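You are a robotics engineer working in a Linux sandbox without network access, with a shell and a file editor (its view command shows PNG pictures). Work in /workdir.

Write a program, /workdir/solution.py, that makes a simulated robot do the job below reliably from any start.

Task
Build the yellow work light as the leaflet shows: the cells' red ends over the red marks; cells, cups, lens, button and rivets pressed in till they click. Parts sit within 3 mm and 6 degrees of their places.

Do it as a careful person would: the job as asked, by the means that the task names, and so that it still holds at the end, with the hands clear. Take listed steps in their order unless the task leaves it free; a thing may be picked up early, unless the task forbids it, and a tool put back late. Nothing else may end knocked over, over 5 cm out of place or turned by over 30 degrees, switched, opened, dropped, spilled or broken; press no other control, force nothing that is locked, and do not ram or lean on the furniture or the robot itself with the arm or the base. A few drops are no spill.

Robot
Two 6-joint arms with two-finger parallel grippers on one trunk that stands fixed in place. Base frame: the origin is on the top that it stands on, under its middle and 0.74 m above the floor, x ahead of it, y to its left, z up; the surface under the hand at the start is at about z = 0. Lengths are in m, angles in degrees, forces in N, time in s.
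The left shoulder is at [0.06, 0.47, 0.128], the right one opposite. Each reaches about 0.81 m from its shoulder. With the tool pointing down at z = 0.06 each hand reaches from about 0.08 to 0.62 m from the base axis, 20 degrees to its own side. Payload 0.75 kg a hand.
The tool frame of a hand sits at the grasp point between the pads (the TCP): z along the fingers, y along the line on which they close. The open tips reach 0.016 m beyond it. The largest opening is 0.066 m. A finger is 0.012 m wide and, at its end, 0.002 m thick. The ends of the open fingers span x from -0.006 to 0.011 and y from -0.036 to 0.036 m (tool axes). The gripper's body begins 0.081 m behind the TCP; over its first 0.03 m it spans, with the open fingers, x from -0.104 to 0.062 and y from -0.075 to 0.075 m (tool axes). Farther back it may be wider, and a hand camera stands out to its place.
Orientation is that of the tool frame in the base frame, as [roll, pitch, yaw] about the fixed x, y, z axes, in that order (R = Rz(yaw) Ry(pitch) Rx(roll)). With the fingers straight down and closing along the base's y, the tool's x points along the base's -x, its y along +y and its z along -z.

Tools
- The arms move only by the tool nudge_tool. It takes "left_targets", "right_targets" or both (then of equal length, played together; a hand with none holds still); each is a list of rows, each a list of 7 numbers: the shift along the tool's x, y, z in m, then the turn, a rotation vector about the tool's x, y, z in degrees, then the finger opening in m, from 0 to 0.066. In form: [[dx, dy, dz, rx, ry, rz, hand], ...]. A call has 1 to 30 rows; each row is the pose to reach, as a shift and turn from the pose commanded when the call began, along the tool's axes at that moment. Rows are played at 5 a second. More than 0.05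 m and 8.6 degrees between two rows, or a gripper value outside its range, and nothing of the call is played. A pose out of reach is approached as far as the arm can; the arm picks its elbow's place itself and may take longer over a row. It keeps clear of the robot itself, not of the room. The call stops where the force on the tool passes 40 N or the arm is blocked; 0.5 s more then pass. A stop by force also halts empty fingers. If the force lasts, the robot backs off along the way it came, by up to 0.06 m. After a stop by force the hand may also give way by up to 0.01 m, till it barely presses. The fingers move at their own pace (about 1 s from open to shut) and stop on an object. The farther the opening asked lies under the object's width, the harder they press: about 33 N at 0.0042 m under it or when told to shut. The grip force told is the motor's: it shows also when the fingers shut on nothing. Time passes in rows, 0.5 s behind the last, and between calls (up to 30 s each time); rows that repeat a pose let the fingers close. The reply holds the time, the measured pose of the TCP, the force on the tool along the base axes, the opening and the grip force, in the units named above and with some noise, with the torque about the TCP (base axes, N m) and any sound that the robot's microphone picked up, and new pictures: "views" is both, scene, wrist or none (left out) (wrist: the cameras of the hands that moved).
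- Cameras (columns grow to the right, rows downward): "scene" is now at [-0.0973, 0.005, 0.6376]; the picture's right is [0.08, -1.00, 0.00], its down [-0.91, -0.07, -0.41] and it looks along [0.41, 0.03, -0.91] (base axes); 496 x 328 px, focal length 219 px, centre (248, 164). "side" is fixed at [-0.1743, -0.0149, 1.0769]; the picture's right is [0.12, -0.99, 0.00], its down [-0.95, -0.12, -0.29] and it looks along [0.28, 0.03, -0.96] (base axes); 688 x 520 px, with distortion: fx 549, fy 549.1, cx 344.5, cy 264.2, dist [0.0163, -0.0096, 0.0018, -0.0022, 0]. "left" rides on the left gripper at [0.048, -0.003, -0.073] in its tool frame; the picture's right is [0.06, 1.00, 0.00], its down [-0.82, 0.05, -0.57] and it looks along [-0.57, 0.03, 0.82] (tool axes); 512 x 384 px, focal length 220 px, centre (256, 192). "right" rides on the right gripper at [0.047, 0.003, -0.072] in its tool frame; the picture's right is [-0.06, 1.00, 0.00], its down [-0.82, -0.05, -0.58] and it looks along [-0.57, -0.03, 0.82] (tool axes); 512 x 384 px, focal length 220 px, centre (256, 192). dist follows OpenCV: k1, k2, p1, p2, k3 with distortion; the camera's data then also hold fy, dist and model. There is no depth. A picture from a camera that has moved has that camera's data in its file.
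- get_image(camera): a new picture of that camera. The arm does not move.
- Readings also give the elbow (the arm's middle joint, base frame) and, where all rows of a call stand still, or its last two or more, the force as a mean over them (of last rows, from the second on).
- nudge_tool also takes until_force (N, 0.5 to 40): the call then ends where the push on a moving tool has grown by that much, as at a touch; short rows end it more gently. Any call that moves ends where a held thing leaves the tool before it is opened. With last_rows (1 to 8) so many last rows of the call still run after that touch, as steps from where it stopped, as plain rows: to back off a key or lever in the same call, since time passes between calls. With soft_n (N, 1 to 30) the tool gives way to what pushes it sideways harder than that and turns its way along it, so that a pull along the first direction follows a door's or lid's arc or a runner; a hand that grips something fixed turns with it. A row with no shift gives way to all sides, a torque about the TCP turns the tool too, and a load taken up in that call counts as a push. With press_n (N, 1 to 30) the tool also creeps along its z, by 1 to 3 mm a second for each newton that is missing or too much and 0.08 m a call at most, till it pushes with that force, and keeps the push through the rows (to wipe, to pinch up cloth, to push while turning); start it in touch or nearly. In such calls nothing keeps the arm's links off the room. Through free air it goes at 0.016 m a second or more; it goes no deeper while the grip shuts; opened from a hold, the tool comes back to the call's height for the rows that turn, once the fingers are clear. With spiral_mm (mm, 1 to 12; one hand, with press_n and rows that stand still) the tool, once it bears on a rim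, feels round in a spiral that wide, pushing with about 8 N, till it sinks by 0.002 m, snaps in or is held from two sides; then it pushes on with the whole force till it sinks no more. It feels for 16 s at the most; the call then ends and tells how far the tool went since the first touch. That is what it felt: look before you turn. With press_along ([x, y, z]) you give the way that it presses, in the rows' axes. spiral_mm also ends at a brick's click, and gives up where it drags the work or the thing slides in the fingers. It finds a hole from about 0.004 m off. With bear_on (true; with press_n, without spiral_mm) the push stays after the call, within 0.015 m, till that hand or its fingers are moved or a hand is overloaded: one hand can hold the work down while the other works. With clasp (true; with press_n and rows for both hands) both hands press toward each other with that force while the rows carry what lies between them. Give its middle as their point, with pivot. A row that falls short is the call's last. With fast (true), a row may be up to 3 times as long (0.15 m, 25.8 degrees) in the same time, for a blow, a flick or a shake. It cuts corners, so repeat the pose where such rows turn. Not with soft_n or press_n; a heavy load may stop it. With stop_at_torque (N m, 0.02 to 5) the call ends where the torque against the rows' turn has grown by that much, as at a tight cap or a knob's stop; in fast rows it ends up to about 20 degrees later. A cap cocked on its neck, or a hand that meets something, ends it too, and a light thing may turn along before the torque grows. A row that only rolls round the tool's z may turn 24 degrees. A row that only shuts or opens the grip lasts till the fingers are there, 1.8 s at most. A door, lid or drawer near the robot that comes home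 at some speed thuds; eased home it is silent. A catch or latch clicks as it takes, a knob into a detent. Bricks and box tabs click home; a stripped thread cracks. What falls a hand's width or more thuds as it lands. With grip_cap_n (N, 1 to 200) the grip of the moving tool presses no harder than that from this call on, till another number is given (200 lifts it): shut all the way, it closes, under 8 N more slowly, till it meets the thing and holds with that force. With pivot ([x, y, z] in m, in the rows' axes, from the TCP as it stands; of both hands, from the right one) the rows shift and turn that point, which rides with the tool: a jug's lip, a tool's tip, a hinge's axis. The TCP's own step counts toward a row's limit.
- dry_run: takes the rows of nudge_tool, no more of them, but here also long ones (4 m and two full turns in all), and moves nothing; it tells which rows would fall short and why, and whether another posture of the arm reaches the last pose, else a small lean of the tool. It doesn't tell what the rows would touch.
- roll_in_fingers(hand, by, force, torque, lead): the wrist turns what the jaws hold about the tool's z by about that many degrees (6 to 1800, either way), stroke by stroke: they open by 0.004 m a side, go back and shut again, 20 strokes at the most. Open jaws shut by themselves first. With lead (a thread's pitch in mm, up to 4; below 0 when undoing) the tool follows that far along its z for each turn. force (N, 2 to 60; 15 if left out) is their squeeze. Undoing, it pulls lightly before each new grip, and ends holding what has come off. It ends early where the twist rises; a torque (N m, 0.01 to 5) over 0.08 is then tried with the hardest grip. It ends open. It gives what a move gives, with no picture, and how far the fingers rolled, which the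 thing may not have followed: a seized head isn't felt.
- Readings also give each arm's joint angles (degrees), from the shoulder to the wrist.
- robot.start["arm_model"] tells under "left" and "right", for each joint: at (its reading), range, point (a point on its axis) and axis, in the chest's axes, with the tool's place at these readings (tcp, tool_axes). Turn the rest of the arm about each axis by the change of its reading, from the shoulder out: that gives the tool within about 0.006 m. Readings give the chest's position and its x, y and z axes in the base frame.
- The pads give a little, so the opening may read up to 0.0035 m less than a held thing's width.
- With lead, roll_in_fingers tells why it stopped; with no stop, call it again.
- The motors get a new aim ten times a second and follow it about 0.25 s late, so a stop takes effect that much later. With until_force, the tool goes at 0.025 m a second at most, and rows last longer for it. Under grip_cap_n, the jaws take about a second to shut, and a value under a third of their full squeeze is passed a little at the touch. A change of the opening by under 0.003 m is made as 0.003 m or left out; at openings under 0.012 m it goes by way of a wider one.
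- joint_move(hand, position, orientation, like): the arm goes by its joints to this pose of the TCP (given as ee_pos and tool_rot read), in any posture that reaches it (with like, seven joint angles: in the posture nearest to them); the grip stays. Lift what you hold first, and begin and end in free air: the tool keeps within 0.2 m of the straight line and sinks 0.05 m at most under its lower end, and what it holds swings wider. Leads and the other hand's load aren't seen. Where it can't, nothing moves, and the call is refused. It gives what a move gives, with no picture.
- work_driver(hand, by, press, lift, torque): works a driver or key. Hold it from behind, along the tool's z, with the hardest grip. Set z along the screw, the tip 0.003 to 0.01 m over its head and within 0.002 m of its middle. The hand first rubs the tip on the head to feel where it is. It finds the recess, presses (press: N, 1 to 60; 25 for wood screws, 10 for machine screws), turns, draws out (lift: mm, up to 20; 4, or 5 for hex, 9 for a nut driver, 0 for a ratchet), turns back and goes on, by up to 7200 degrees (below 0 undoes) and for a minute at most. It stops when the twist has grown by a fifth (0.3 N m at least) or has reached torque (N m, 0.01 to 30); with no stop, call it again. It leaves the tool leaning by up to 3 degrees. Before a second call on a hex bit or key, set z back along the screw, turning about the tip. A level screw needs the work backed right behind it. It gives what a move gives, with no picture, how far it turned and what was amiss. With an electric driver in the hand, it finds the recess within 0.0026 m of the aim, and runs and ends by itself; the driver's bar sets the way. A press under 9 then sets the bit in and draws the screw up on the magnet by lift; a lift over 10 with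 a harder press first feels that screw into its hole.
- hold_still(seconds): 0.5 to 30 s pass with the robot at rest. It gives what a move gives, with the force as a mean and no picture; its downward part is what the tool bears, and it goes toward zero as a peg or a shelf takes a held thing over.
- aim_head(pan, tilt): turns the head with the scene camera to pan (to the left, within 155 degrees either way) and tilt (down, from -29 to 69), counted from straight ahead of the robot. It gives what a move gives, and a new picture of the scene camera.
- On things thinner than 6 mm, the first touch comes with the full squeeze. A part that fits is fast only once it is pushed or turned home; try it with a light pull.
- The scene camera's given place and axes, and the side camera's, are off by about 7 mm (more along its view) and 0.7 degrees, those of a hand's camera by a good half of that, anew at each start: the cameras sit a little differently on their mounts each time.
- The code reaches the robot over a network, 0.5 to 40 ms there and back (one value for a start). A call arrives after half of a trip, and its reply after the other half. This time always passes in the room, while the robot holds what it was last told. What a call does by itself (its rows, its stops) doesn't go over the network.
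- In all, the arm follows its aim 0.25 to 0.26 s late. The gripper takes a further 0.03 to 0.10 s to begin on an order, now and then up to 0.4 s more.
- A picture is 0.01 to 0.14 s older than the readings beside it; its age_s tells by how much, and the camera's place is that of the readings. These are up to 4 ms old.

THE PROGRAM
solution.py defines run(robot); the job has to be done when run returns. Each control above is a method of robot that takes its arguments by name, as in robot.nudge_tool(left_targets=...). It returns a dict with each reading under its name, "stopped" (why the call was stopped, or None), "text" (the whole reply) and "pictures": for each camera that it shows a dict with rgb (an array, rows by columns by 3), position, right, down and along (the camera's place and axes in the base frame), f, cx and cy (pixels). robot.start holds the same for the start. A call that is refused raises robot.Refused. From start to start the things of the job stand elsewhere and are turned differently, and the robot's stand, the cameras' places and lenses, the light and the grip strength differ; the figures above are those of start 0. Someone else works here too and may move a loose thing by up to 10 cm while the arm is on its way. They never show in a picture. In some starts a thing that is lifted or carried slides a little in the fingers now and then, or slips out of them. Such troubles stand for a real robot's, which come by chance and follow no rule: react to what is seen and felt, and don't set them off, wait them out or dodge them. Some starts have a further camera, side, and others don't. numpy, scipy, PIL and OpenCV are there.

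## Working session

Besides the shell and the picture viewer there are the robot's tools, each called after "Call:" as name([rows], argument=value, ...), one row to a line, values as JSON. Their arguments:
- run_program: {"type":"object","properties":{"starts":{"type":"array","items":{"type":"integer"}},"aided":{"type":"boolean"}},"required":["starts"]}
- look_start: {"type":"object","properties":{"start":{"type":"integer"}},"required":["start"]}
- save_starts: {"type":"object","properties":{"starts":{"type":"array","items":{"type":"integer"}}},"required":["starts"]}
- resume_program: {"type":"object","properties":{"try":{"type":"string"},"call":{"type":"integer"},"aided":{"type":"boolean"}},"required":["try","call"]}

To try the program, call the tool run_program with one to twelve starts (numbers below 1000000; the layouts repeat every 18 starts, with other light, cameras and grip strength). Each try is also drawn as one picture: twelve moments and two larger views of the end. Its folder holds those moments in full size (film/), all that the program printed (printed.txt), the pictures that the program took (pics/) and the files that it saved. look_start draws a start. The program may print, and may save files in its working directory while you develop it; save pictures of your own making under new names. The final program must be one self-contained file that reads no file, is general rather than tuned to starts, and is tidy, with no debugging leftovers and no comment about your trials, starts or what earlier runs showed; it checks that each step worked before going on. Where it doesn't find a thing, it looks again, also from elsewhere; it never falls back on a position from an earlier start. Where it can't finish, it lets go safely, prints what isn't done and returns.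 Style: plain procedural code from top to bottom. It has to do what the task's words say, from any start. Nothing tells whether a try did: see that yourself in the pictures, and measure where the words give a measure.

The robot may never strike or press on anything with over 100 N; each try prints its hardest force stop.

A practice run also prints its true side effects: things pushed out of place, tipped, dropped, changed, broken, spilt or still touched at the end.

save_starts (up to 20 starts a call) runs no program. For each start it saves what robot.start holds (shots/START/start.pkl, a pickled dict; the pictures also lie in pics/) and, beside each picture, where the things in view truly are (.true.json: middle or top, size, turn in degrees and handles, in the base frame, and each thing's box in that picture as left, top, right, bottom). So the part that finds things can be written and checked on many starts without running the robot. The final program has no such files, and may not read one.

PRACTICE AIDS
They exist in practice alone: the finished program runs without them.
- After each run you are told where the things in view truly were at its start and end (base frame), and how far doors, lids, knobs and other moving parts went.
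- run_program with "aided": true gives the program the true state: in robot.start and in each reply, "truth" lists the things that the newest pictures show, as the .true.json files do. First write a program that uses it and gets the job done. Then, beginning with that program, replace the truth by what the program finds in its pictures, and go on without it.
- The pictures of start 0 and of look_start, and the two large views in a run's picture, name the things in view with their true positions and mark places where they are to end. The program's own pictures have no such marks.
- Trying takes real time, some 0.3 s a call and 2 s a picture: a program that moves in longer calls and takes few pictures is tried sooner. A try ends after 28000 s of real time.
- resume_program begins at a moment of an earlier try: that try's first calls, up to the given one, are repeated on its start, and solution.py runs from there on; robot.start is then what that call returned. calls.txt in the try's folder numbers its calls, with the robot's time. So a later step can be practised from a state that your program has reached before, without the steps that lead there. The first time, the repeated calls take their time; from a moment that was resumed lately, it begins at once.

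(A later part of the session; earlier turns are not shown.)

```bash
cd /workdir && cat src/45_room.py src/47_moves.py src/50_survey.py
```

```text
# ---------------------------------------------------------------------------------------------
# Keeping clear of things
# ---------------------------------------------------------------------------------------------

FINGER = np.array([(x, y, 16.2 - depth) for depth in (0, 3, 6, 10, 14, 19, 25, 32, 40, 50, 62, 76)
                   for x in np.linspace(-1.5 - 0.36 * depth, 8.5 + 0.21 * depth, 3 + depth // 20)
                   for y in np.linspace(0.1 * depth, 1.6 + 0.42 * depth, 2 + depth // 30)])
BODY = np.array([(x, y, -81) for x in np.linspace(-104, 62, 11) for y in np.linspace(-75, 75, 10)]
                + [(x, y, -111) for x in (-104, -20, 62) for y in (-75, -25, 25, 75)]
                + [(x, y, z) for x, z in ((48, -72), (65, -60), (78, -79), (65, -100)) for y in (-24, -8, 8, 24)]
                + [(x, y, z) for x in (-45, 45) for y in (-45, 45) for z in (-160, -230)])

# The robot's mast and arm bases, and the table beyond the work area on the right.
FIXTURES = [shape([cone(0, 0, 0, 20, 55, 55, "black")] + [cone(-0.3 * z, 0, z, z + 30, 36, 36, "black") for z in range(0, 400, 30)], 50),
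            shape([box(-200, 900, -900, -570, 0, 120, "mat")], 500)]
FIXTURES += [shape([cone(x, y, 0, 25, 108, 108, "black"), cone(x, y, 25, 170, 65, 65, "black")], 50) for x, y, _ in SHOULDERS.values()]
LEAFLET, LEAFLET_LEAN = shape([box(0, 100, -212, 212, 0, 300, "white")], 500), turn(y=28)
WALL = shape([box(185, 300, -900, 900, 0, 900, "white")], 500)
ROUGH = 15


def hand_points(opening):
    return np.vstack([BODY] + [finger_points(FINGER, side, opening) for side in SIDES])


@cache
def skin(kind):
    """Points all over the space that a part takes up."""
    solid = SHAPES[kind]
    low, high = np.minimum(solid["low"], 0), solid["high"]
    points = np.stack(np.meshgrid(*(np.linspace(a, b, int((b - a) / 12) + 3) for a, b in zip(low, high))), -1).reshape(-1, 3)
    points = points[np.any((points == low) | (points == high), axis=1)]
    if not len(solid["boxes"]):
        points[:, :2] /= np.maximum(np.linalg.norm(points[:, :2], axis=1, keepdims=True) / high[0], 1)
    return points


def corners(solid, margin=0):
    low, high = solid["low"] - margin, solid["high"] + margin
    return np.array([(x, y, z) for x in (low[0], high[0]) for y in (low[1], high[1]) for z in (low[2], high[2])])


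def obstacles(job, *left_out):
    """What is in the way: each shape, the pose that leads into its axes, and how far off it may be."""
    found = [(solid, np.eye(4), doubt) for solid, doubt in zip(FIXTURES, (14, 0, 0, 0))]
    found += [(LEAFLET, inv(job["leaflet"] @ LEAFLET_LEAN), 8), (WALL, inv(job["leaflet"]), 8)]
    return found + [(shape_of(thing), inv(thing["pose"]), 0 if thing["sure"] else ROUGH) for thing in job["things"]
                    if not any(thing is other for other in left_out)]


def shape_of(thing):
    return thing.get("shape") or SHAPES[thing["kind"]]


def distances(solid, points):
    """How far points lie outside a shape; below zero inside it."""
    x, y, z0, z1, r0, r1 = solid["cones"].T
    beside = np.hypot(points[:, :1] - x, points[:, 1:2] - y) - np.maximum(r0, r1)
    above = np.maximum(z0 - points[:, 2:], points[:, 2:] - z1)
    gaps = np.concatenate([np.dstack([beside, above, np.full_like(above, -99)]),
                           np.maximum(solid["boxes"][:, :3] - points[:, None], points[:, None] - solid["boxes"][:, 3:])], axis=1)
    return (np.linalg.norm(np.maximum(gaps, 0), axis=2) + np.minimum(gaps.max(axis=2), 0)).min(axis=1)


def clearance(things, points, enough):
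    """The least gap between the points and the obstacles, up to `enough`."""
    least = enough
    for solid, into, doubt in things:
        local, reach = apply(into, points), max(least, 0) + doubt
        near = np.all((local > solid["low"] - reach) & (local < solid["high"] + reach), axis=1)
        if near.any():
            least = min(least, distances(solid, local[near]).min() - doubt)
    return least


def ground_gaps(obstacle, points):
    """How far points lie from the ground that an obstacle takes up."""
    solid, into, _ = obstacle
    local = apply(into, points)
    if len(solid["cones"]) and not len(solid["boxes"]):
        return distances(solid, local.reshape(-1, 3)).reshape(points.shape[:-1])
    return np.linalg.norm(np.maximum(np.maximum(solid["low"] - local, local - solid["high"]), 0), axis=-1)


# ---------------------------------------------------------------------------------------------
# Moving the hands
# ---------------------------------------------------------------------------------------------

def raised(pose, height):
    return shift(z=height) @ pose


def home(arm):
    return shift(290, 1.06 * SHOULDERS[arm["hand"]][1], 260) @ turn(y=180)


def moving_points(arm):
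    points = hand_points(max(arm["opening"], arm["grip"]))
    return np.vstack([points, apply(arm["hold"], skin(arm["held"]["kind"]))]) if arm["held"] else points


def free_move(job, arm, aims):
    """Plays rows through free air."""
    reply = play(job, arm, aims)
    if reply["stopped"]:
        raise Trouble(reply["stopped"])
    arm["adrift"] |= bool(np.any(abs(arm["aim"] - arm["joints"] - lead(arm["joints"], 0)) > SLACK + 0.9))


def within_reach(arm, pose):
    """Draws a pose toward the shoulder as far as it takes to keep the elbow bent."""
    inward = unit((SHOULDERS[arm["hand"]] - apply(pose, (0, 0, -WRIST_TO_TCP))) * (1, 1, 0))
    for _ in range(30):
        if joints_for(arm, pose)[2] > LOWEST[2] + 1:
            break
        pose = shift(*3 * inward) @ pose
    return pose


def route(arm, start, goal, points, level, bow):
    """Poses across the table, swung about the shoulder and bowed aside, with the lowest point above `level`."""
    ends = [within_reach(arm, raised(pose, max(0, level - apply(pose, points)[:, 2].min()))) for pose in (start, goal)]
    first, last = (joints_for(arm, pose) for pose in ends)
    lows = [apply(pose, points)[:, 2].min() for pose in ends]
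    count = int(max((np.linalg.norm(goal[:3, 3] - start[:3, 3]) + np.linalg.norm(bow)) / 18, abs(last - first).max() / 10)) + 3
    poses = []
    for part in np.linspace(0, 1, count):
        pose = forward(arm["hand"], first + (last - first) * part + arm["offsets"])
        lift = np.interp(part, (0, 1), lows) - apply(pose, points)[:, 2].min()
        poses.append(within_reach(arm, shift(*np.multiply(bow, np.sin(np.pi * part)), lift) @ pose))
    return poses


def find_route(job, arm, start, goal, margin):
    """The lowest clear way to above the goal, as joint angles, or None."""
    points, around = moving_points(arm), []
    for solid, into, doubt in obstacles(job, arm["held"]):
        ends = min(clearance([(solid, into, doubt)], apply(raised(pose, 100), points), margin + 2) for pose in (start, goal))
        around.append((solid, into, doubt - (margin + 2 - ends)))
    bows = [(0, 0)] + [(size * np.cos(a), size * np.sin(a)) for size in (50, 110) for a in np.arange(4) * np.pi / 2]
    for bow in bows:
        for level in (16, 30, 45, 60, 75, 100, 150) if bow == (0, 0) else (75, 130):
            poses = route(arm, start, raised(goal, 10), points, max(level, margin), bow)
            way = [joints_for(arm, pose) for pose in poses]
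            if all(in_range(q, -2) for q in way) and abs(np.diff(way, axis=0)).max() < 40 and clearance(
                    around, np.vstack([apply(pose, points) for pose in poses[1:-1]]), margin) >= margin:
                return way
    return None


def travel(job, arm, goal, margin=14, easing=0.4):
    """Goes up, across, and straight down to the goal, if need be by way of the arm's home."""
    if arm["adrift"]:
        rise(job, arm, 15)
        reset_aim(job, arm)
    way = find_route(job, arm, tool(arm), goal, margin)
    if way is None:
        legs = [find_route(job, arm, *ends, margin) for ends in ((tool(arm), home(arm)), (home(arm), goal))]
        if None in legs:
            raise Trouble("no clear way")
        way = legs[0] + legs[1]
    across = [q + lead(q, -DOWNWARD) for q in way]
    top = forward(arm["hand"], way[-1] + arm["offsets"])[2, 3] - goal[2, 3]
    down = [q + lead(q, DOWNWARD) for q in plumb_line(arm, goal, top)[::-1]]
    arm.update(bias=np.zeros(6), sides=DOWNWARD)
    free_move(job, arm, glide(arm["hand"], [arm["aim"], across[0]], 0.8) + glide(arm["hand"], across, 0.7)
              + glide(arm["hand"], across[-1:] + down, easing))
    check_hold(arm)


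def plumb_line(arm, pose, height):
    """The joint angles along the way from a pose straight up."""
    return [joints_for(arm, within_reach(arm, raised(pose, z))) for z in np.linspace(0, height, int(height / 10) + 2)]


def aim_at(arm, q):
    """The aims that bring the joints to these angles, going on as they last came down."""
    return q + lead(q, arm["sides"]) + arm["bias"]


def run_up(job, arm, goal):
    """Backs every joint off and brings it slowly onto a pose in free air, learning how far short it stays."""
    end, above = plumb_line(arm, goal, 7)
    arm["sides"] = np.sign(end - above + RUN_UP / 5)
    run, aim = end - above + arm["sides"] * abs(RUN_UP), aim_at(arm, end)
    back = end - run + lead(end, -arm["sides"]) + arm["bias"]
    free_move(job, arm, [back] * 2 + [aim - run * part for part in (1, 0.72, 0.46, 0.25, 0.1, 0.02, 0)])
    arm["bias"] = np.clip(arm["bias"] + 0.7 * (end - arm["joints"]), -1.5, 1.5)


def align(job, arm, goal, point, tolerance):
    """Comes onto a pose again and again, till a point of the tool is right over its place."""
    for attempt in range(6):
        miss = apply(tool(arm), point) - apply(goal, point)
        twist = np.linalg.norm(step_between(goal, tool(arm))[3:])
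        if max(np.linalg.norm(miss[:2]), abs(miss[2]) / 4, twist * 1.4) < tolerance + 0.08 * attempt ** 2:
            return
        run_up(job, arm, goal)
    raise Trouble("the arm does not come onto its pose")


def height_over(arm, goal):
    return tool(arm)[2, 3] - goal[2, 3]


def sink(job, arm, goal):
    """Goes straight down to the goal in short steps, for as long as the tool follows."""
    lag, clicks = 0.0, job["clicks"]
    while height_over(arm, goal) > 0.8:
        before = height_over(arm, goal)
        level = max(before - 6, 0) - lag
        start, end = arm["aim"], aim_at(arm, joints_for(arm, within_reach(arm, raised(goal, level))))
        reply = play(job, arm, [start + (end - start) * part for part in (0.4, 0.72, 0.92, 1)])
        lag = np.clip(0.7 * (height_over(arm, goal) - level), -1, 1.5)
        if reply["stopped"] or job["clicks"] > clicks or before - height_over(arm, goal) < 0.8:
            break


def rise(job, arm, height):
    """Goes straight up from where the tool is, each joint first taking up its slack."""
    line = plumb_line(arm, tool(arm), max(height, 5))
    line = [q + lead(q, np.clip((line[1] - line[0]) / 0.2, -1, 1)) for q in line]
    free_move(job, arm, line[:1] + glide(arm["hand"], line, 0.8, 0.5))


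def set_grip(job, arm, opening):
    arm["grip"] = float(np.clip(opening, 0, 66))
    play(job, arm, [arm["aim"]] * 2)


def holding(arm):
    return abs(arm["opening"] + 1.5 - GRIPS[arm["held"]["kind"]]["width"]) < 4.5


def check_hold(arm):
    if arm["held"] and not holding(arm):
        raise Trouble("the %s is not in the fingers" % arm["held"]["kind"])


def park(job, arm):
    if np.linalg.norm(tool(arm)[:3, 3] - home(arm)[:3, 3]) > 40:
        travel(job, arm, home(arm), easing=0.8)


def clear_hands(job):
    for arm in job["arms"].values():
        park(job, arm)
    return True


# ---------------------------------------------------------------------------------------------
# Searching the whole table
# ---------------------------------------------------------------------------------------------

GLANCES = ((0, 66), (20, 60), (-20, 60), (45, 62), (-45, 62), (0, 52))
CELL, MAP_HEIGHT = 2.0, 8.0
MAP = np.stack(np.meshgrid(np.arange(-90, 690, CELL), np.arange(-560, 620, CELL), [MAP_HEIGHT], indexing="ij"), -1)[:, :, 0]

# What to look for, from large to small: length, width, the height at which it shows, and the
# least match that counts.
FOOTPRINTS = {
    "back": (210, 60, 10, 0.4), "front": (214, 70, 17, 0.35), "stand": (180, 80, 6, 0.4), "strip": (144, 48, 8, 0.4),
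    "lens": (142, 37, 8, 0.3), "cell": (65, 18, 9, 0.3), "button": (17, 17, 9, 0.2), "switch": (36, 36, 6, 0.15),
    "cup": (31, 31, 11, 0.2), "rivet": (13, 13, 6, 0.12),
}


def hide(view, points):
    """Leaves out of a picture what lies within the outline of these points."""
    local = apply(inv(view["pose"]), points)
    if local[:, 2].min() > 20:
        cv2.fillConvexPoly(view["open"], cv2.convexHull(np.int32(np.clip(project(view, local), -5000, 5000))), 0)


def table_maps(view):
    """The table as seen from straight above: where it is in sight, and how much each spot looks like each thing."""
    local = apply(inv(view["pose"]), MAP)
    pixels = project(view, local)
    sight = np.float32((local[..., 2] > 50) & (local[..., 2] < 5.5 * view["f"]) & (sample(view["open"], pixels) > 0.99))
    features = sample(view["features"], pixels)
    for spread in (0.09, 0.05):
        mat = sight * np.exp(-((features / np.float32([4 * spread, spread, spread])) ** 2).sum(axis=2))
        features -= cv2.blur(features * mat[..., None], (51, 51)) / (cv2.blur(mat, (51, 51))[..., None] + 0.01)
    bright, warm, green = features.transpose(2, 0, 1)
    coloured = np.maximum(ramp(warm, 0.35, 0.6), ramp(abs(green), 0.08, 0.18))
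    other = np.maximum(np.maximum(ramp(warm, 0.025, 0.09), ramp(abs(bright - 0.05), 0.15, 0.4)), coloured)
    plain = other * (1 - coloured)
    square = np.ones((11, 11))
    seen = np.zeros_like(sight)
    bare = cv2.findNonZero(cv2.morphologyEx(np.uint8(sight * (other < 0.5)), cv2.MORPH_OPEN, square))
    if bare is not None:
        cv2.fillConvexPoly(seen, cv2.convexHull(bare), 1)
    seen = cv2.erode(seen, np.ones((5, 5))) * sight
    maps = {
        "leaflet": other * sight, "mat": (1 - other) * sight,
        "back": ramp(warm, 0.4, 0.7),
        "front": ramp(-bright, 0.35, 0.6),
        "stand": plain * ramp(-bright, -0.2, -0.05) * ramp(bright, -0.7, -0.5),
        "strip": plain * ramp(bright + warm, -0.1, 0.7),
        "lens": plain * ramp(bright, -0.1, 0.02),
        "cell": np.maximum(ramp(green, 0.08, 0.2) * ramp(bright, -0.7, -0.5), ramp(warm, 0.4, 0.7) * ramp(-green, 0.05, 0.15)),
        "button": ramp(warm, 0.35, 1.0),
        "switch": np.maximum(ramp(green, 0.05, 0.15), ramp(-bright, 0.3, 0.6)),
        "cup": plain * ramp(cv2.morphologyEx(bright, cv2.MORPH_GRADIENT, square), 0.1, 0.5),
        "rivet": (1 - coloured) * ramp(warm, 0.0, 0.08) * ramp(cv2.morphologyEx(bright, cv2.MORPH_TOPHAT, square), 0.03, 0.3) * ramp(bright, -0.05, 0.15),
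    }
    return seen, {kind: np.float32(image) for kind, image in maps.items()}


def patch(along, across, length, width):
    """Which spots lie on a footprint: a round one if it is as long as wide."""
    if length == width:
        return np.float32(np.hypot(along, across) <= length / 2)
    return np.float32((abs(along) <= length / 2) & (abs(across) <= width / 2))


def best_match(images, kernels):
    """The best place on the map for one kernel to each image; the kernels are keyed by their heading."""
    best = (-np.inf, None, None)
    for yaw, pair in kernels.items():
        scores = sum(cv2.filter2D(image, -1, kernel, borderType=cv2.BORDER_CONSTANT) for image, kernel in zip(images, pair))
        if scores.max() > best[0]:
            best = (scores.max(), MAP.reshape(-1, 3)[scores.argmax()], yaw)
    return best


def kernel_axes(size, yaw):
    x, y = np.meshgrid(*[np.arange(-(size // 4), size // 4 + 1) * CELL] * 2, indexing="ij")
    return x * np.cos(yaw * RAD) + y * np.sin(yaw * RAD), y * np.cos(yaw * RAD) - x * np.sin(yaw * RAD)


def on_level(view, point, height):
    """The point of that height which the camera sees in line with this one."""
    eye = view["pose"][:3, 3]
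    return eye + (point - eye) * (height - eye[2]) / (point[2] - eye[2])


def find_leaflet(view):
    """The middle of the leaflet's foot, with x pointing away from the robot."""
    _, maps = table_maps(view)
    kernels = {}
    for yaw in np.arange(-15, 15.1, 1.5):
        along, across = kernel_axes(500, yaw)
        sheet, before = patch(along - 6, across, 12, 420), patch(along + 6, across, 12, 420)
        beside = patch(along - 6, abs(across) - 226, 12, 26)
        kernels[yaw] = (sheet / sheet.sum(), 0.7 * before / before.sum() + 0.3 * beside / beside.sum())
    score, point, yaw = best_match((maps["leaflet"], maps["mat"]), kernels)
    return flat(*on_level(view, point, 0)[:2], yaw) if score > 1.35 else None


def find_things(view, wanted, refuted, stands):
    """The kinds and rough places of up to so many things of each kind, except where they proved not to be."""
    seen, maps = table_maps(view)
    free, stand, found = seen.copy(), np.zeros_like(seen), []
    for known in stands:
        stand = patch(*apply(inv(known["pose"]), MAP).transpose(2, 0, 1)[:2], 192, 92)
    for kind, point in refuted:
        maps[kind] *= np.linalg.norm(MAP[..., :2] - point, axis=2) > 22
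    for kind, (length, width, height, least) in FOOTPRINTS.items():
        kernels = {}
        for yaw in range(0, 180, 6) if length > width else (0,):
            along, across = kernel_axes(length + 40, yaw)
            inside = patch(along, across, length, width)
            ring = patch(along, across, length + 20, width + 20) - patch(along, across, length + 4, width + 4)
            kernels[yaw] = (inside / inside.sum(), -0.7 * ring / ring.sum())
        for _ in range(wanted[kind]):
            usable = free if kind in ("cell", "button", "switch", "rivet") else free * (1 - stand)
            score, point, yaw = best_match((maps[kind] * usable, np.maximum(maps[kind] * usable, 0.4 * (1 - seen))), kernels)
            if score < least:
                break
            found.append({"kind": kind, "pose": flat(*on_level(view, point, height)[:2], yaw) @ lying(kind), "sure": False})
            along, across, _ = apply(inv(flat(*point[:2], yaw)), MAP).transpose(2, 0, 1)
            cover = patch(along, across, length + 12, width + 12)
            if kind in ("back", "front"):
                beyond = patch(along, across, length + 70, width + 12) * cv2.dilate(np.float32(maps[kind] > 0.5), np.ones((5, 5)))
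                cover = np.maximum(cover, beyond)
            stand, free = (cover, free) if kind == "stand" else (stand, free * (1 - cover))
    return found


def cube(middle, *half):
    return middle + np.array([(i, j, k) for i in SIDES for j in SIDES for k in SIDES]) * half


def hide_room(job, view):
    """Leaves out of a picture the leaflet, the wall and the robot."""
    hide(view, apply(job["leaflet"], [(x, 214 * side, z) for x, z in ((-3, 0), (150, 270), (195, 0)) for side in SIDES]))
    for y in range(-750, 750, 150):
        hide(view, apply(job["leaflet"], cube((290, y + 75, 0), 105, 76, 0)))
    hide(view, np.vstack([cube((0, 0, 5), 55, 55, 5), cube((-150, 0, 400), 25, 25, 1)]))
    for hand, arm in job["arms"].items():
        shoulder, wrist, a = SHOULDERS[hand], apply(tool(arm), (0, 0, -WRIST_TO_TCP)), np.arange(0, 360, 30) * RAD
        foot = [np.c_[shoulder[0] + 108 * np.cos(a), shoulder[1] + 108 * np.sin(a), z + 0 * a] for z in (0, 20)]
        hide(view, np.vstack(foot + [cube(shoulder, 35), cube(shoulder - (120, 0, 90), 45)]))
        hide(view, np.vstack([cube(shoulder, 30), cube(arm["elbow"], 30)]))
        hide(view, np.vstack([cube(wrist, 40), cube(arm["elbow"], 40)]))
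        hide(view, apply(tool(arm), cube((-20, 0, -90), 85, 80, 110)))


def take_stock(job, view):
    """Adds to the known things those missing ones that a picture shows."""
    hide_room(job, view)
    for thing in job["things"]:
        if thing["kind"] != "stand":
            hide(view, apply(thing["pose"], corners(shape_of(thing), 8)))
    wanted = {kind: count - len(things_of(job, kind)) for kind, count in job["left"].items()}
    job["things"] += find_things(view, wanted, job["refuted"], things_of(job, "stand"))


def things_of(job, kind):
    return [thing for thing in job["things"] if thing["kind"] == kind]


def scene_view(job, pan, tilt):
    picture = call(job, "aim_head", pan=pan, tilt=tilt)["pictures"]["scene"]
    return make_view(picture, shift(*job["bias"]) @ given_pose(picture))


def survey(job, kind):
    """Looks the table over with the head's camera, turning it till a thing of this kind is known."""
    clear_hands(job)
    for pan, tilt in GLANCES:
        view = scene_view(job, pan, tilt)
        if not job["leaflet seen"]:
            leaflet = find_leaflet(view)
            if leaflet is None:
                continue
            job["leaflet"], job["leaflet seen"] = leaflet, True
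        take_stock(job, view)
        if things_of(job, kind):
            return
```

```bash
cd /workdir && cat src/60_look.py src/70_plan.py
```

```text
# ---------------------------------------------------------------------------------------------
# Close looks with a hand's camera
# ---------------------------------------------------------------------------------------------

REACHES = (6, 4, 3, 2.5, 2, 2)
ROUND = ("cup", "button")


def nominal_mount(hand):
    side = np.sign(SHOULDERS[hand][1])
    right, along = unit(np.array([0.0595 * side, 0.998, 0])), unit(np.array([-0.574, 0.0343 * side, 0.818]))
    mount = shift(47.5, -3 * side, -72.5)
    mount[:3, :3] = Rotation.from_matrix(np.array([right, np.cross(along, right), along]).T).as_matrix()
    return mount


def look(job, arm):
    picture = play(job, arm, [arm["aim"]], views="wrist")["pictures"][arm["hand"]]
    view = make_view(picture, tool(arm) @ arm["mount"])
    hide_fingers(view, arm["mount"], arm["opening"])
    arm["optics"] = {key: view[key] for key in ("f", "centre", "open")}
    if arm["held"]:
        arm["held"]["pose"] = tool(arm) @ arm["hold"]
    return dict(view, picture=picture)


def neighbours(job, thing):
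    return [(shape_of(other), other["pose"]) for other in job["things"] if other is not thing and other["sure"]
            and np.linalg.norm(other["pose"][:2, 3] - thing["pose"][:2, 3]) < 45 + reach_of(other) + reach_of(thing)]


def reach_of(thing):
    return FOOTPRINTS[thing["kind"]][0] / 2


def on_light(job, kind, pose):
    if kind in ("back", "stand"):
        return False
    x, y, z = apply(inv(job["back"]["pose"]), pose[:3, 3])
    return abs(x) < 105 and abs(y) < 28 and z > 8


def resting(job, kind, pose):
    """The belief that a thing rests on the table, the stand or the light, about where the pose puts it."""
    if on_light(job, kind, pose):
        return belief(pose, (6, 6, 3, 3, 3, 5 if len(SHAPES[kind]["boxes"]) else 0.1), pose)
    foot = pose @ inv(lying(kind))
    gap = min([np.linalg.norm(np.maximum(abs(apply(inv(stand["pose"]), foot[:3, 3])[:2]) - (90, 40), 0))
               for stand in things_of(job, "stand") if kind != "stand"], default=99)
    leaning = kind == "cell" and gap < 33
    level = flat(foot[0, 3], foot[1, 3], heading(foot[:, 0]), 6 if gap == 0 else 2 * leaning)
    spread = (20, 20, 2.5 if gap < 10 or leaning else 1, 0.5, 8 if leaning else 0.5, 0.1 if kind in ROUND else 15)
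    return belief(level @ lying(kind), spread, level)


def search_turns(job, thing, radius):
    """By which angles a thing may be turned from how it is thought to lie."""
    kind = thing["kind"]
    if kind in ROUND or radius < 20 or on_light(job, kind, thing["pose"]):
        return (0,)
    circle = 180 if kind in ("switch", "lens") else 360
    if radius > 50 or kind in ("switch", "rivet"):
        return range(0, circle, 6 if reach_of(thing) > 50 else 15)
    return [flip + yaw for flip in range(0, 180 if thing["sure"] else circle, 180) for yaw in (0, -4, 4, -8, 8)]


def pictured(job, pose):
    """Whether a find lies behind the leaflet's foot, and so is only a drawing on it."""
    x, y, _ = apply(inv(job["leaflet"]), pose[:3, 3])
    return x > 15 and abs(y) < 205


def best_fit(job, view, thing, radius):
    """Seeks a thing within `radius` of where it is thought to be."""
    kind, solid, others = thing["kind"], shape_of(thing), neighbours(job, thing)
    view = dict(view, open=view["open"].copy())
    for twin in things_of(job, kind):
        if twin is not thing and twin["sure"] and (radius > 28 or not thing["sure"]):
            hide(view, apply(twin["pose"], skin(kind)))
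    pixels = int(radius * view["f"] / np.linalg.norm(thing["pose"][:3, 3] - view["pose"][:3, 3])) + 2
    starts = [slide(view, solid, footing(thing) @ turn(z=yaw) @ lying(kind), pixels, others)
              for yaw in search_turns(job, thing, radius)]
    fits = []
    for _, pose in sorted(starts, key=lambda start: pictured(job, start[1]) - start[0])[:3]:
        level, certainty = resting(job, kind, pose)
        fits.append(refine(view, solid, pose, (shift(*(thing["pose"] - level)[:2, 3]) @ level, certainty), others, REACHES))
    return max(fits, key=lambda fit: fit["score"] * np.sqrt(fit["count"]))


def locate(job, view, thing, radius):
    """Sets a thing's pose from a picture, and tells whether it was found there."""
    fit = best_fit(job, view, thing, radius)
    found = fit["score"] > (0.48 if reach_of(thing) > 30 else 0.55) and fit["count"] > 9 and not pictured(job, fit["pose"])
    if found:
        thing.update(pose=fit["pose"], sure=True, certainty=fit["certainty"])
    return found


def in_sight(view, thing):
    """The share of a thing that lies in the open part of a picture."""
    local = apply(inv(view["pose"]) @ thing["pose"], skin(thing["kind"]))
    return np.mean(sample(view["open"], project(view, local)) * (local[:, 2] > 30) * (np.linalg.norm(local, axis=1) < 330))


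def locate_around(job, view, point):
    """Finds the things near a point that are known only roughly."""
    for thing in sorted(job["things"], key=lambda thing: -reach_of(thing)):
        near = np.linalg.norm(thing["pose"][:2, 3] - point[:2]) < 130 + reach_of(thing)
        if near and not thing["sure"] and in_sight(view, thing) > (0.5 if reach_of(thing) > 50 else 0.9):
            locate(job, view, thing, 28)


def viewpoints(job, arm, point, distance, leans, margin=12):
    """The clear poses from which the camera sees a point from above, with their joint angles and leans."""
    points, around, found = moving_points(arm), obstacles(job, arm["held"]), []
    for lean, roll in leans:
        for yaw in range(0, 360, 30):
            pose = shift(*point) @ turn(z=yaw) @ turn(y=180 - lean) @ turn(x=roll) @ shift(0.14 * distance - 47.5, 0, 72.5 - distance)
            q, swept = joints_for(arm, pose), apply(pose, points)
            if suits(arm, pose, 5) and swept[:, 2].min() > 30 + margin and clearance(around, swept, margin) >= margin:
                found.append((pose, q, np.hypot(lean, roll)))
    return found


def look_at(job, arm, thing, distance=165, margin=12):
    """Takes a picture of a thing, a long one lying across it."""
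    def cost(choice):
        pose, q, lean = choice
        lengthwise = abs(pose[:3, 0] @ footing(thing)[:3, 0]) * (reach_of(thing) > 30)
        return lean / 12 + abs(q - arm["joints"])[3:].max() / 150 + abs(q[5]) / 150 + 3 * lengthwise ** 2

    for leans in (((0, 0), (15, 0), (0, -15), (0, 15)), ((30, 0), (15, -25), (15, 25), (-15, 0), (42, 0))):
        for farther in (0, 45):
            choices = viewpoints(job, arm, footing(thing)[:3, 3], distance + farther, leans, margin)
            if choices:
                travel(job, arm, min(choices, key=cost)[0], margin, 0.7)
                return look(job, arm)
    raise Trouble("the %s cannot be looked at" % thing["kind"])


def nearer_arm(job, thing):
    return min(job["arms"].values(), key=lambda arm: np.linalg.norm(SHOULDERS[arm["hand"]] - thing["pose"][:3, 3]) - 150 * arm["known"])


def take_turn(job, arm):
    for other in job["arms"].values():
        if other is not arm:
            park(job, other)


def forget(job, thing):
    job["things"] = [other for other in job["things"] if other is not thing]


def seek(job, arm, thing):
    """Looks closely at a thing and at what lies round it, and from farther off if it is not where it was."""
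    take_turn(job, arm)
    for distance, radius in ((165, 28), (215, 50), (255, 110)):
        view = look_at(job, arm, thing, distance + reach_of(thing) / 5)
        found = locate(job, view, thing, radius)
        locate_around(job, view, thing["pose"][:3, 3])
        if found:
            return radius < 50 or locate(job, look_at(job, arm, thing, 165 + reach_of(thing) / 5), thing, 28)
    return False


def sweep(job, kind):
    """Looks the table over with the hands' cameras, spot by spot, till a thing of this kind is known."""
    for x, y in ((x, y * side) for side in SIDES[::-1] for x, y in ((170, 110), (370, 110), (400, 370), (190, 290))):
        spot = {"kind": kind, "pose": shift(x, y) @ lying(kind)}
        arm = nearer_arm(job, spot)
        take_turn(job, arm)
        take_stock(job, look_at(job, arm, spot, 280))
        if things_of(job, kind):
            return


def inspect(job, arm, thing):
    """Makes sure of a loose thing. One that is not there, or never was where a hand can go, is forgotten."""
    try:
        found = seek(job, arm, thing)
    except Trouble:
        if thing["sure"]:
            raise
        found = False
    if not found:
        forget(job, thing)
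        job["refuted"].append((thing["kind"], footing(thing)[:2, 3]))
    return found


def find_hold(job, arm, view):
    """Measures how the part sits in the fingers, where it may have slid."""
    thing, pose = arm["held"], tool(arm) @ arm["hold"]
    thing["pose"], fits = pose, []
    solid = HELD_LENS if thing["kind"] == "lens" else SHADED_RIVET if thing["kind"] == "rivet" and pose[2, 2] > 0.7 else shape_of(thing)
    prior, others = belief(pose, (2, 0.25, 1.5, 0.5, 2, 0.5), tool(arm)), neighbours(job, thing)
    for along, down in ((0, 0), (0, 4), (-4, 0), (4, 0)) + ((-9, 0), (9, 0)) * (reach_of(thing) > 30):
        fit = refine(view, solid, shift(*along * tool(arm)[:3, 0]) @ raised(pose, -down), prior, others, (8,) + REACHES)
        fits.append((fit["score"] * np.sqrt(fit["count"]) * (1 - np.linalg.norm((fit["pose"] - pose)[:3, 3]) / 80), fit))
    fit = max(fits, key=lambda pair: pair[0])[1]
    if fit["score"] > 0.4:
        thing["pose"], arm["hold"] = fit["pose"], inv(tool(arm)) @ fit["pose"]
    return fit["score"] > 0.4


# ---------------------------------------------------------------------------------------------
# Learning where an arm truly is, from pictures of the light's back
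# ---------------------------------------------------------------------------------------------

def solve_arm(arm, sightings, place, spread):
    """The joints' offsets and the camera's seat that explain the sightings, and the back's place with them."""
    def mounted(x):
        return stepped(TIP, x[9:]) @ inv(TIP) @ arm["first mount"]

    def misses(x):
        eye, back = mounted(x), flat(*(place + x[:3]))
        return np.concatenate([weights @ step_between(seen, inv(forward(arm["hand"], q + x[3:9]) @ eye) @ back)
                               for q, seen, weights in sightings] + [x / spreads])

    spreads = np.r_[spread, spread, spread / 3, 1, 1.5, 1.5, 3, 3, 3, 0.2, 0.2, 0.4, 0.5, 0.5, 0.3]
    x = least_squares(misses, least_squares(misses, np.zeros(15), method="lm").x, loss="soft_l1", f_scale=2, x_scale="jac", max_nfev=15).x
    arm["offsets"], arm["mount"] = x[3:9], mounted(x)
    return flat(*(place + x[:3])), np.sqrt(np.mean(misses(x) ** 2))


def sight_back(job, arm, view, radius, turns, heights):
    """The back's pose in a picture, without trusting the arm: as a pose, and as a sighting for solve_arm."""
    back = job["back"]
    starts = [slide(view, shape_of(back), raised(back["pose"], z) @ turn(z=yaw), radius) for yaw in turns for z in heights]
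    fits = [refine(view, shape_of(back), pose, belief(pose, (30, 30, 30, 10, 10, 10)), reaches=(9, 7, 6) + REACHES)
            for _, pose in sorted(starts, key=lambda start: -start[0])[:4]]
    fit = max(fits, key=lambda fit: fit["score"] * np.sqrt(fit["count"]))
    if fit["score"] < 0.5 or fit["count"] < 40:
        return None, None
    noise = 0.3 * np.linalg.inv(fit["certainty"] + 1e-4 * np.eye(6)) + np.diag([0.2, 0.2, 0.2, 0.05, 0.05, 0.05]) ** 2
    return fit["pose"], (arm["joints"], inv(view["pose"]) @ fit["pose"], np.linalg.inv(np.linalg.cholesky(noise)))


def spread_out(choices, count):
    """So many viewpoints whose wrists differ most, in the order of the hand's turn."""
    wrists = np.array([q[3:] * (1, 1.5, 0.35) for _, q, _ in choices])
    chosen = [int(np.linalg.norm(wrists - wrists.mean(axis=0), axis=1).argmax())]
    while len(chosen) < min(count, len(choices)):
        chosen.append(int(np.linalg.norm(wrists[:, None] - wrists[chosen], axis=2).min(axis=1).argmax()))
    return sorted((choices[number] for number in chosen), key=lambda choice: choice[1][5])


def calibrate(job, arm):
    """Tells whether the arm is known now; if not, all stays as it was."""
    back, before = job["back"], job["back"]["pose"]
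    take_turn(job, arm)
    view = look_at(job, arm, back, 215, 30)
    arm["mount"] = arm["first mount"] = fit_mount(view["picture"], nominal_mount(arm["hand"]), arm["opening"])
    turns = [flip + yaw for flip in (0, 180) for yaw in (-8, -4, 0, 4, 8)]
    pose, sighting = sight_back(job, arm, look(job, arm), 64, turns, (-12, 0, 12))
    if pose is None:
        return False
    known, spread = (before, 0.6) if back["sure"] else (pose, 100)
    place, sightings = np.r_[known[:2, 3], heading(known[:, 0])], [sighting]
    back["pose"], misfit = solve_arm(arm, sightings, place, spread)
    leans = ((0, 0), (22, 0), (-12, 0), (8, -20), (8, 20))
    for goal, _, _ in spread_out(viewpoints(job, arm, raised(back["pose"], 15)[:3, 3], 175, leans, 18), 6):
        travel(job, arm, goal, 15, 0.6)
        pose, sighting = sight_back(job, arm, look(job, arm), 36, (-3, 0, 3), (0,))
        if pose is not None:
            sightings.append(sighting)
            back["pose"], misfit = solve_arm(arm, sightings, place, spread)
    if len(sightings) >= 4 and misfit < 4:
        back["sure"] = arm["known"] = True
    else:
        back["pose"], arm["offsets"] = before, np.zeros(6)
    return arm["known"]


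# ---------------------------------------------------------------------------------------------
# Choosing grips and places
# ---------------------------------------------------------------------------------------------

def grasps(kind):
    """The tool's poses in a part's axes that grip it, each with its cost."""
    grip, slants = GRIPS[kind], [(lean, 0) for lean in (0, 10, -10, 20, -20, 30, -30)]
    slants += [(39, 0), (45, 0)] * (kind == "rivet")
    slants += [(lean, 12 * side) for lean in (0, 20, -20) for side in SIDES] * (kind in ("cell", "rivet"))
    for lean, roll in slants:
        sine, depth = np.sin(lean * RAD), grip["contact"] - grip["low"] - abs(roll) * (grip["width"] + 10) / 160
        for along in grip["alongs"]:
            tip = shift(along + depth * sine, 0, grip["contact"]) @ turn(x=roll) @ shift(z=5 * abs(sine) - depth)
            for spin in range(0, 360, grip["spin"]):
                yield (abs(lean) / 8 + abs(roll) / 2.5 + abs(along - grip["alongs"][0]) / 15,
                       inv(lying(kind)) @ turn(z=spin) @ tip @ turn(y=180 - lean) @ inv(TIP))


def pose_cost(arm, pose, opening, around, headroom, overlap=1):
    """How ill a pose suits an arm: infinite if it is out of reach, or the fingers overlap something by more than allowed."""
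    if not suits(arm, pose, 4) or not suits(arm, raised(pose, headroom), 1):
        return np.inf
    q, points = joints_for(arm, pose), apply(pose, hand_points(opening))
    body = min(clearance(around, points[:len(BODY)], 7), points[:len(BODY), 2].min() - 3)
    gap = clearance(around, points[len(BODY):], body) if body > -1 else -np.inf
    repeats = sum(np.linalg.norm((pose - tried)[:3] * (50, 50, 50, 1)) < 25 for tried in arm["tried"])
    awkward = max(0, 48 - q[2]) / 8 + max(0, 30 - q[4]) / 8 + abs(q[5]) / 200
    return (7 - gap) ** 2 / 5 + 10 * (gap < -1) + awkward + 1.5 * repeats if gap > -overlap else np.inf


def plan(job, thing, pose, targets):
    """The best arm, grasp, opening and target for bringing a part from a pose to one of the targets."""
    width, around = GRIPS[thing["kind"]]["width"], obstacles(job, thing)
    best = {"cost": np.inf}
    for arm in (arm for arm in job["arms"].values() if arm["known"]):
        for cost, grasp in grasps(thing["kind"]):
            if cost >= best["cost"]:
                continue
            extra, opening = min((pose_cost(arm, pose @ grasp, width + room, around, 70, 5) + (11 - room) / 4, min(width + room, 66))
                                 for room in (11, 6, 4))
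            for target in targets if cost + extra < best["cost"] else ():
                camera = apply(target @ grasp, (60, 0, 0)) - job["back"]["pose"][:3, 3]
                total = cost + extra + min(np.linalg.norm(camera[:2]), 160) / 80 + 5 * ((target @ grasp)[2, 0] < -0.6)
                total += pose_cost(arm, target @ grasp, width + 6, around, 45) if total < best["cost"] else 0
                if total < best["cost"]:
                    best = {"cost": total, "arm": arm, "grasp": grasp, "opening": opening, "target": target}
    return best


def seats(job, kind, seat):
    """The equal poses at which the fingers can leave a part in its seat."""
    above = job["back"]["pose"] @ raised(seat, FITS[kind]["release"])
    return [above @ turn(z=spin) for spin in range(0, 360, FITS[kind]["spin"])]


def spines(places, length):
    """Points along the middle of a footprint, for rows of x, y and heading."""
    along = np.linspace(-length / 2, length / 2, int(length / 25) + 2)
    x, y, yaw = places.T[..., None]
    return np.dstack([x + along * np.cos(yaw * RAD), y + along * np.sin(yaw * RAD), 4 + 0 * x * along])


def from_shoulder(hand, points):
    return np.linalg.norm(points[..., :2] - SHOULDERS[hand][:2], axis=-1)


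def grid(xs, ys, yaws):
    return np.stack(np.meshgrid(xs, ys, yaws), axis=-1).reshape(-1, 3).astype(float)


def choose_site(job):
    """Where to build the light so that the fewest parts have to be handled twice, and what lies in the way there."""
    back = job["back"]
    places = np.vstack([np.r_[back["pose"][:2, 3], heading(back["pose"][:, 0])],
                        grid(range(154, 400, 12), range(-156, 157, 12), range(0, 180, 15))])
    middle, ends = spines(places, 170), spines(places, 192)[:, (0, -1)]
    far = {hand: from_shoulder(hand, ends).max(axis=1) for hand in SHOULDERS}
    cost = 1.2 * (np.arange(len(places)) > 0) + np.maximum(np.minimum(*far.values()) - 480, 0) / 100
    cost += 100 * (np.maximum(*far.values()) > 690) + 100 * (np.minimum(*far.values()) > 560)
    cost[1:] += 100 * (from_shoulder(nearer_arm(job, back)["hand"], places[1:]) > 545)
    fixed = obstacles(job, *job["things"])
    for obstacle, room in zip(fixed, (110, 60, 80, 80, 75, 60)):
        cost += np.maximum(room - ground_gaps(obstacle, middle).min(axis=1), 0) / 5
    gaps = []
    for thing in (thing for thing in job["things"] if thing is not back):
        gap = ground_gaps((shape_of(thing), inv(thing["pose"]), 0), middle).min(axis=1) - 30
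        gap[0] = 99
        gaps.append((thing, gap))
        cost += (100 if thing["kind"] == "stand" else 1.1) * (gap < 14) + 0.3 * ramp(-gap, -30, -14)
        if thing["kind"] != "stand":
            cost += np.min([np.maximum(ramp(far[hand], 552, 580), ramp(from_shoulder(hand, thing["pose"][:3, 3]), 560, 600))
                            for hand in SHOULDERS], axis=0)
    best = cost.argmin()
    return flat(*places[best]), sorted(((gap[best], thing) for thing, gap in gaps if gap[best] < 40), key=lambda pair: pair[0])


def free_spots(job, thing, site):
    """Poses on the bare table, clear of the site, that suit a part which is to go there."""
    kind = thing["kind"]
    length, width = FOOTPRINTS[kind][:2]
    places = grid(range(110, 440, 20), range(-400, 401, 20), (0,) if kind in ROUND else range(0, 360, 30))
    middle = spines(places, length - width)
    around = obstacles(job, thing) + [(SHAPES["back"], inv(site), 10)]
    gap = np.min([ground_gaps(obstacle, middle).min(axis=1) - obstacle[2] for obstacle in around], axis=0) - width / 2
    near = min(SHOULDERS, key=lambda hand: from_shoulder(hand, site[:3, 3]))
    serving = [hand for hand in SHOULDERS if hand == near or from_shoulder(hand, spines(np.array(
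        [np.r_[site[:2, 3], heading(site[:, 0])]]), 192)).max() < 560]
    reach = np.min([from_shoulder(hand, places) for hand in serving], axis=0)
    fetch = from_shoulder(nearer_arm(job, thing)["hand"], places)
    cost = (np.maximum(50 - gap, 0) / 10 + np.maximum(abs(reach - 400) - 90, 0) / 15 + np.maximum(fetch - 520, 0) / 15
            + np.linalg.norm(places[:, :2] - footing(thing)[:2, 3], axis=1) / 150)
    while True:
        best = np.where(gap > 12, cost, np.inf).argmin()
        if gap[best] <= 12:
            return
        here = np.linalg.norm(places[:, :2] - places[best, :2], axis=1)
        yield [flat(*place) @ lying(kind) for place in places[(here < 1) & (gap > max(12, min(gap[best], 50) - 10))]]
        gap[here < 45] = 0


def plan_aside(job, thing, site, then=None):
    """A plan for laying a part on a free spot, from which it can go to one of the poses `then`."""
    for _, spots in zip(range(10), free_spots(job, thing, site)):
        if then:
            onward = np.array([plan(job, thing, spot, then)["cost"] for spot in spots])
            spots = [spot for spot, cost in zip(spots, onward) if cost < min(onward.min() + 1.5, 16)]
        elif thing["kind"] not in ROUND:
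            spots = sorted(spots, key=lambda spot: np.linalg.norm(step_between(thing["pose"], spot)[3:]))[:5]
        choice = plan(job, thing, thing["pose"], [spot @ turn(z=spin) for spot in spots
                                                  for spin in (range(0, 360, 45) if thing["kind"] in ROUND else (0,))])
        if choice["cost"] < np.inf:
            return choice
    return None
```

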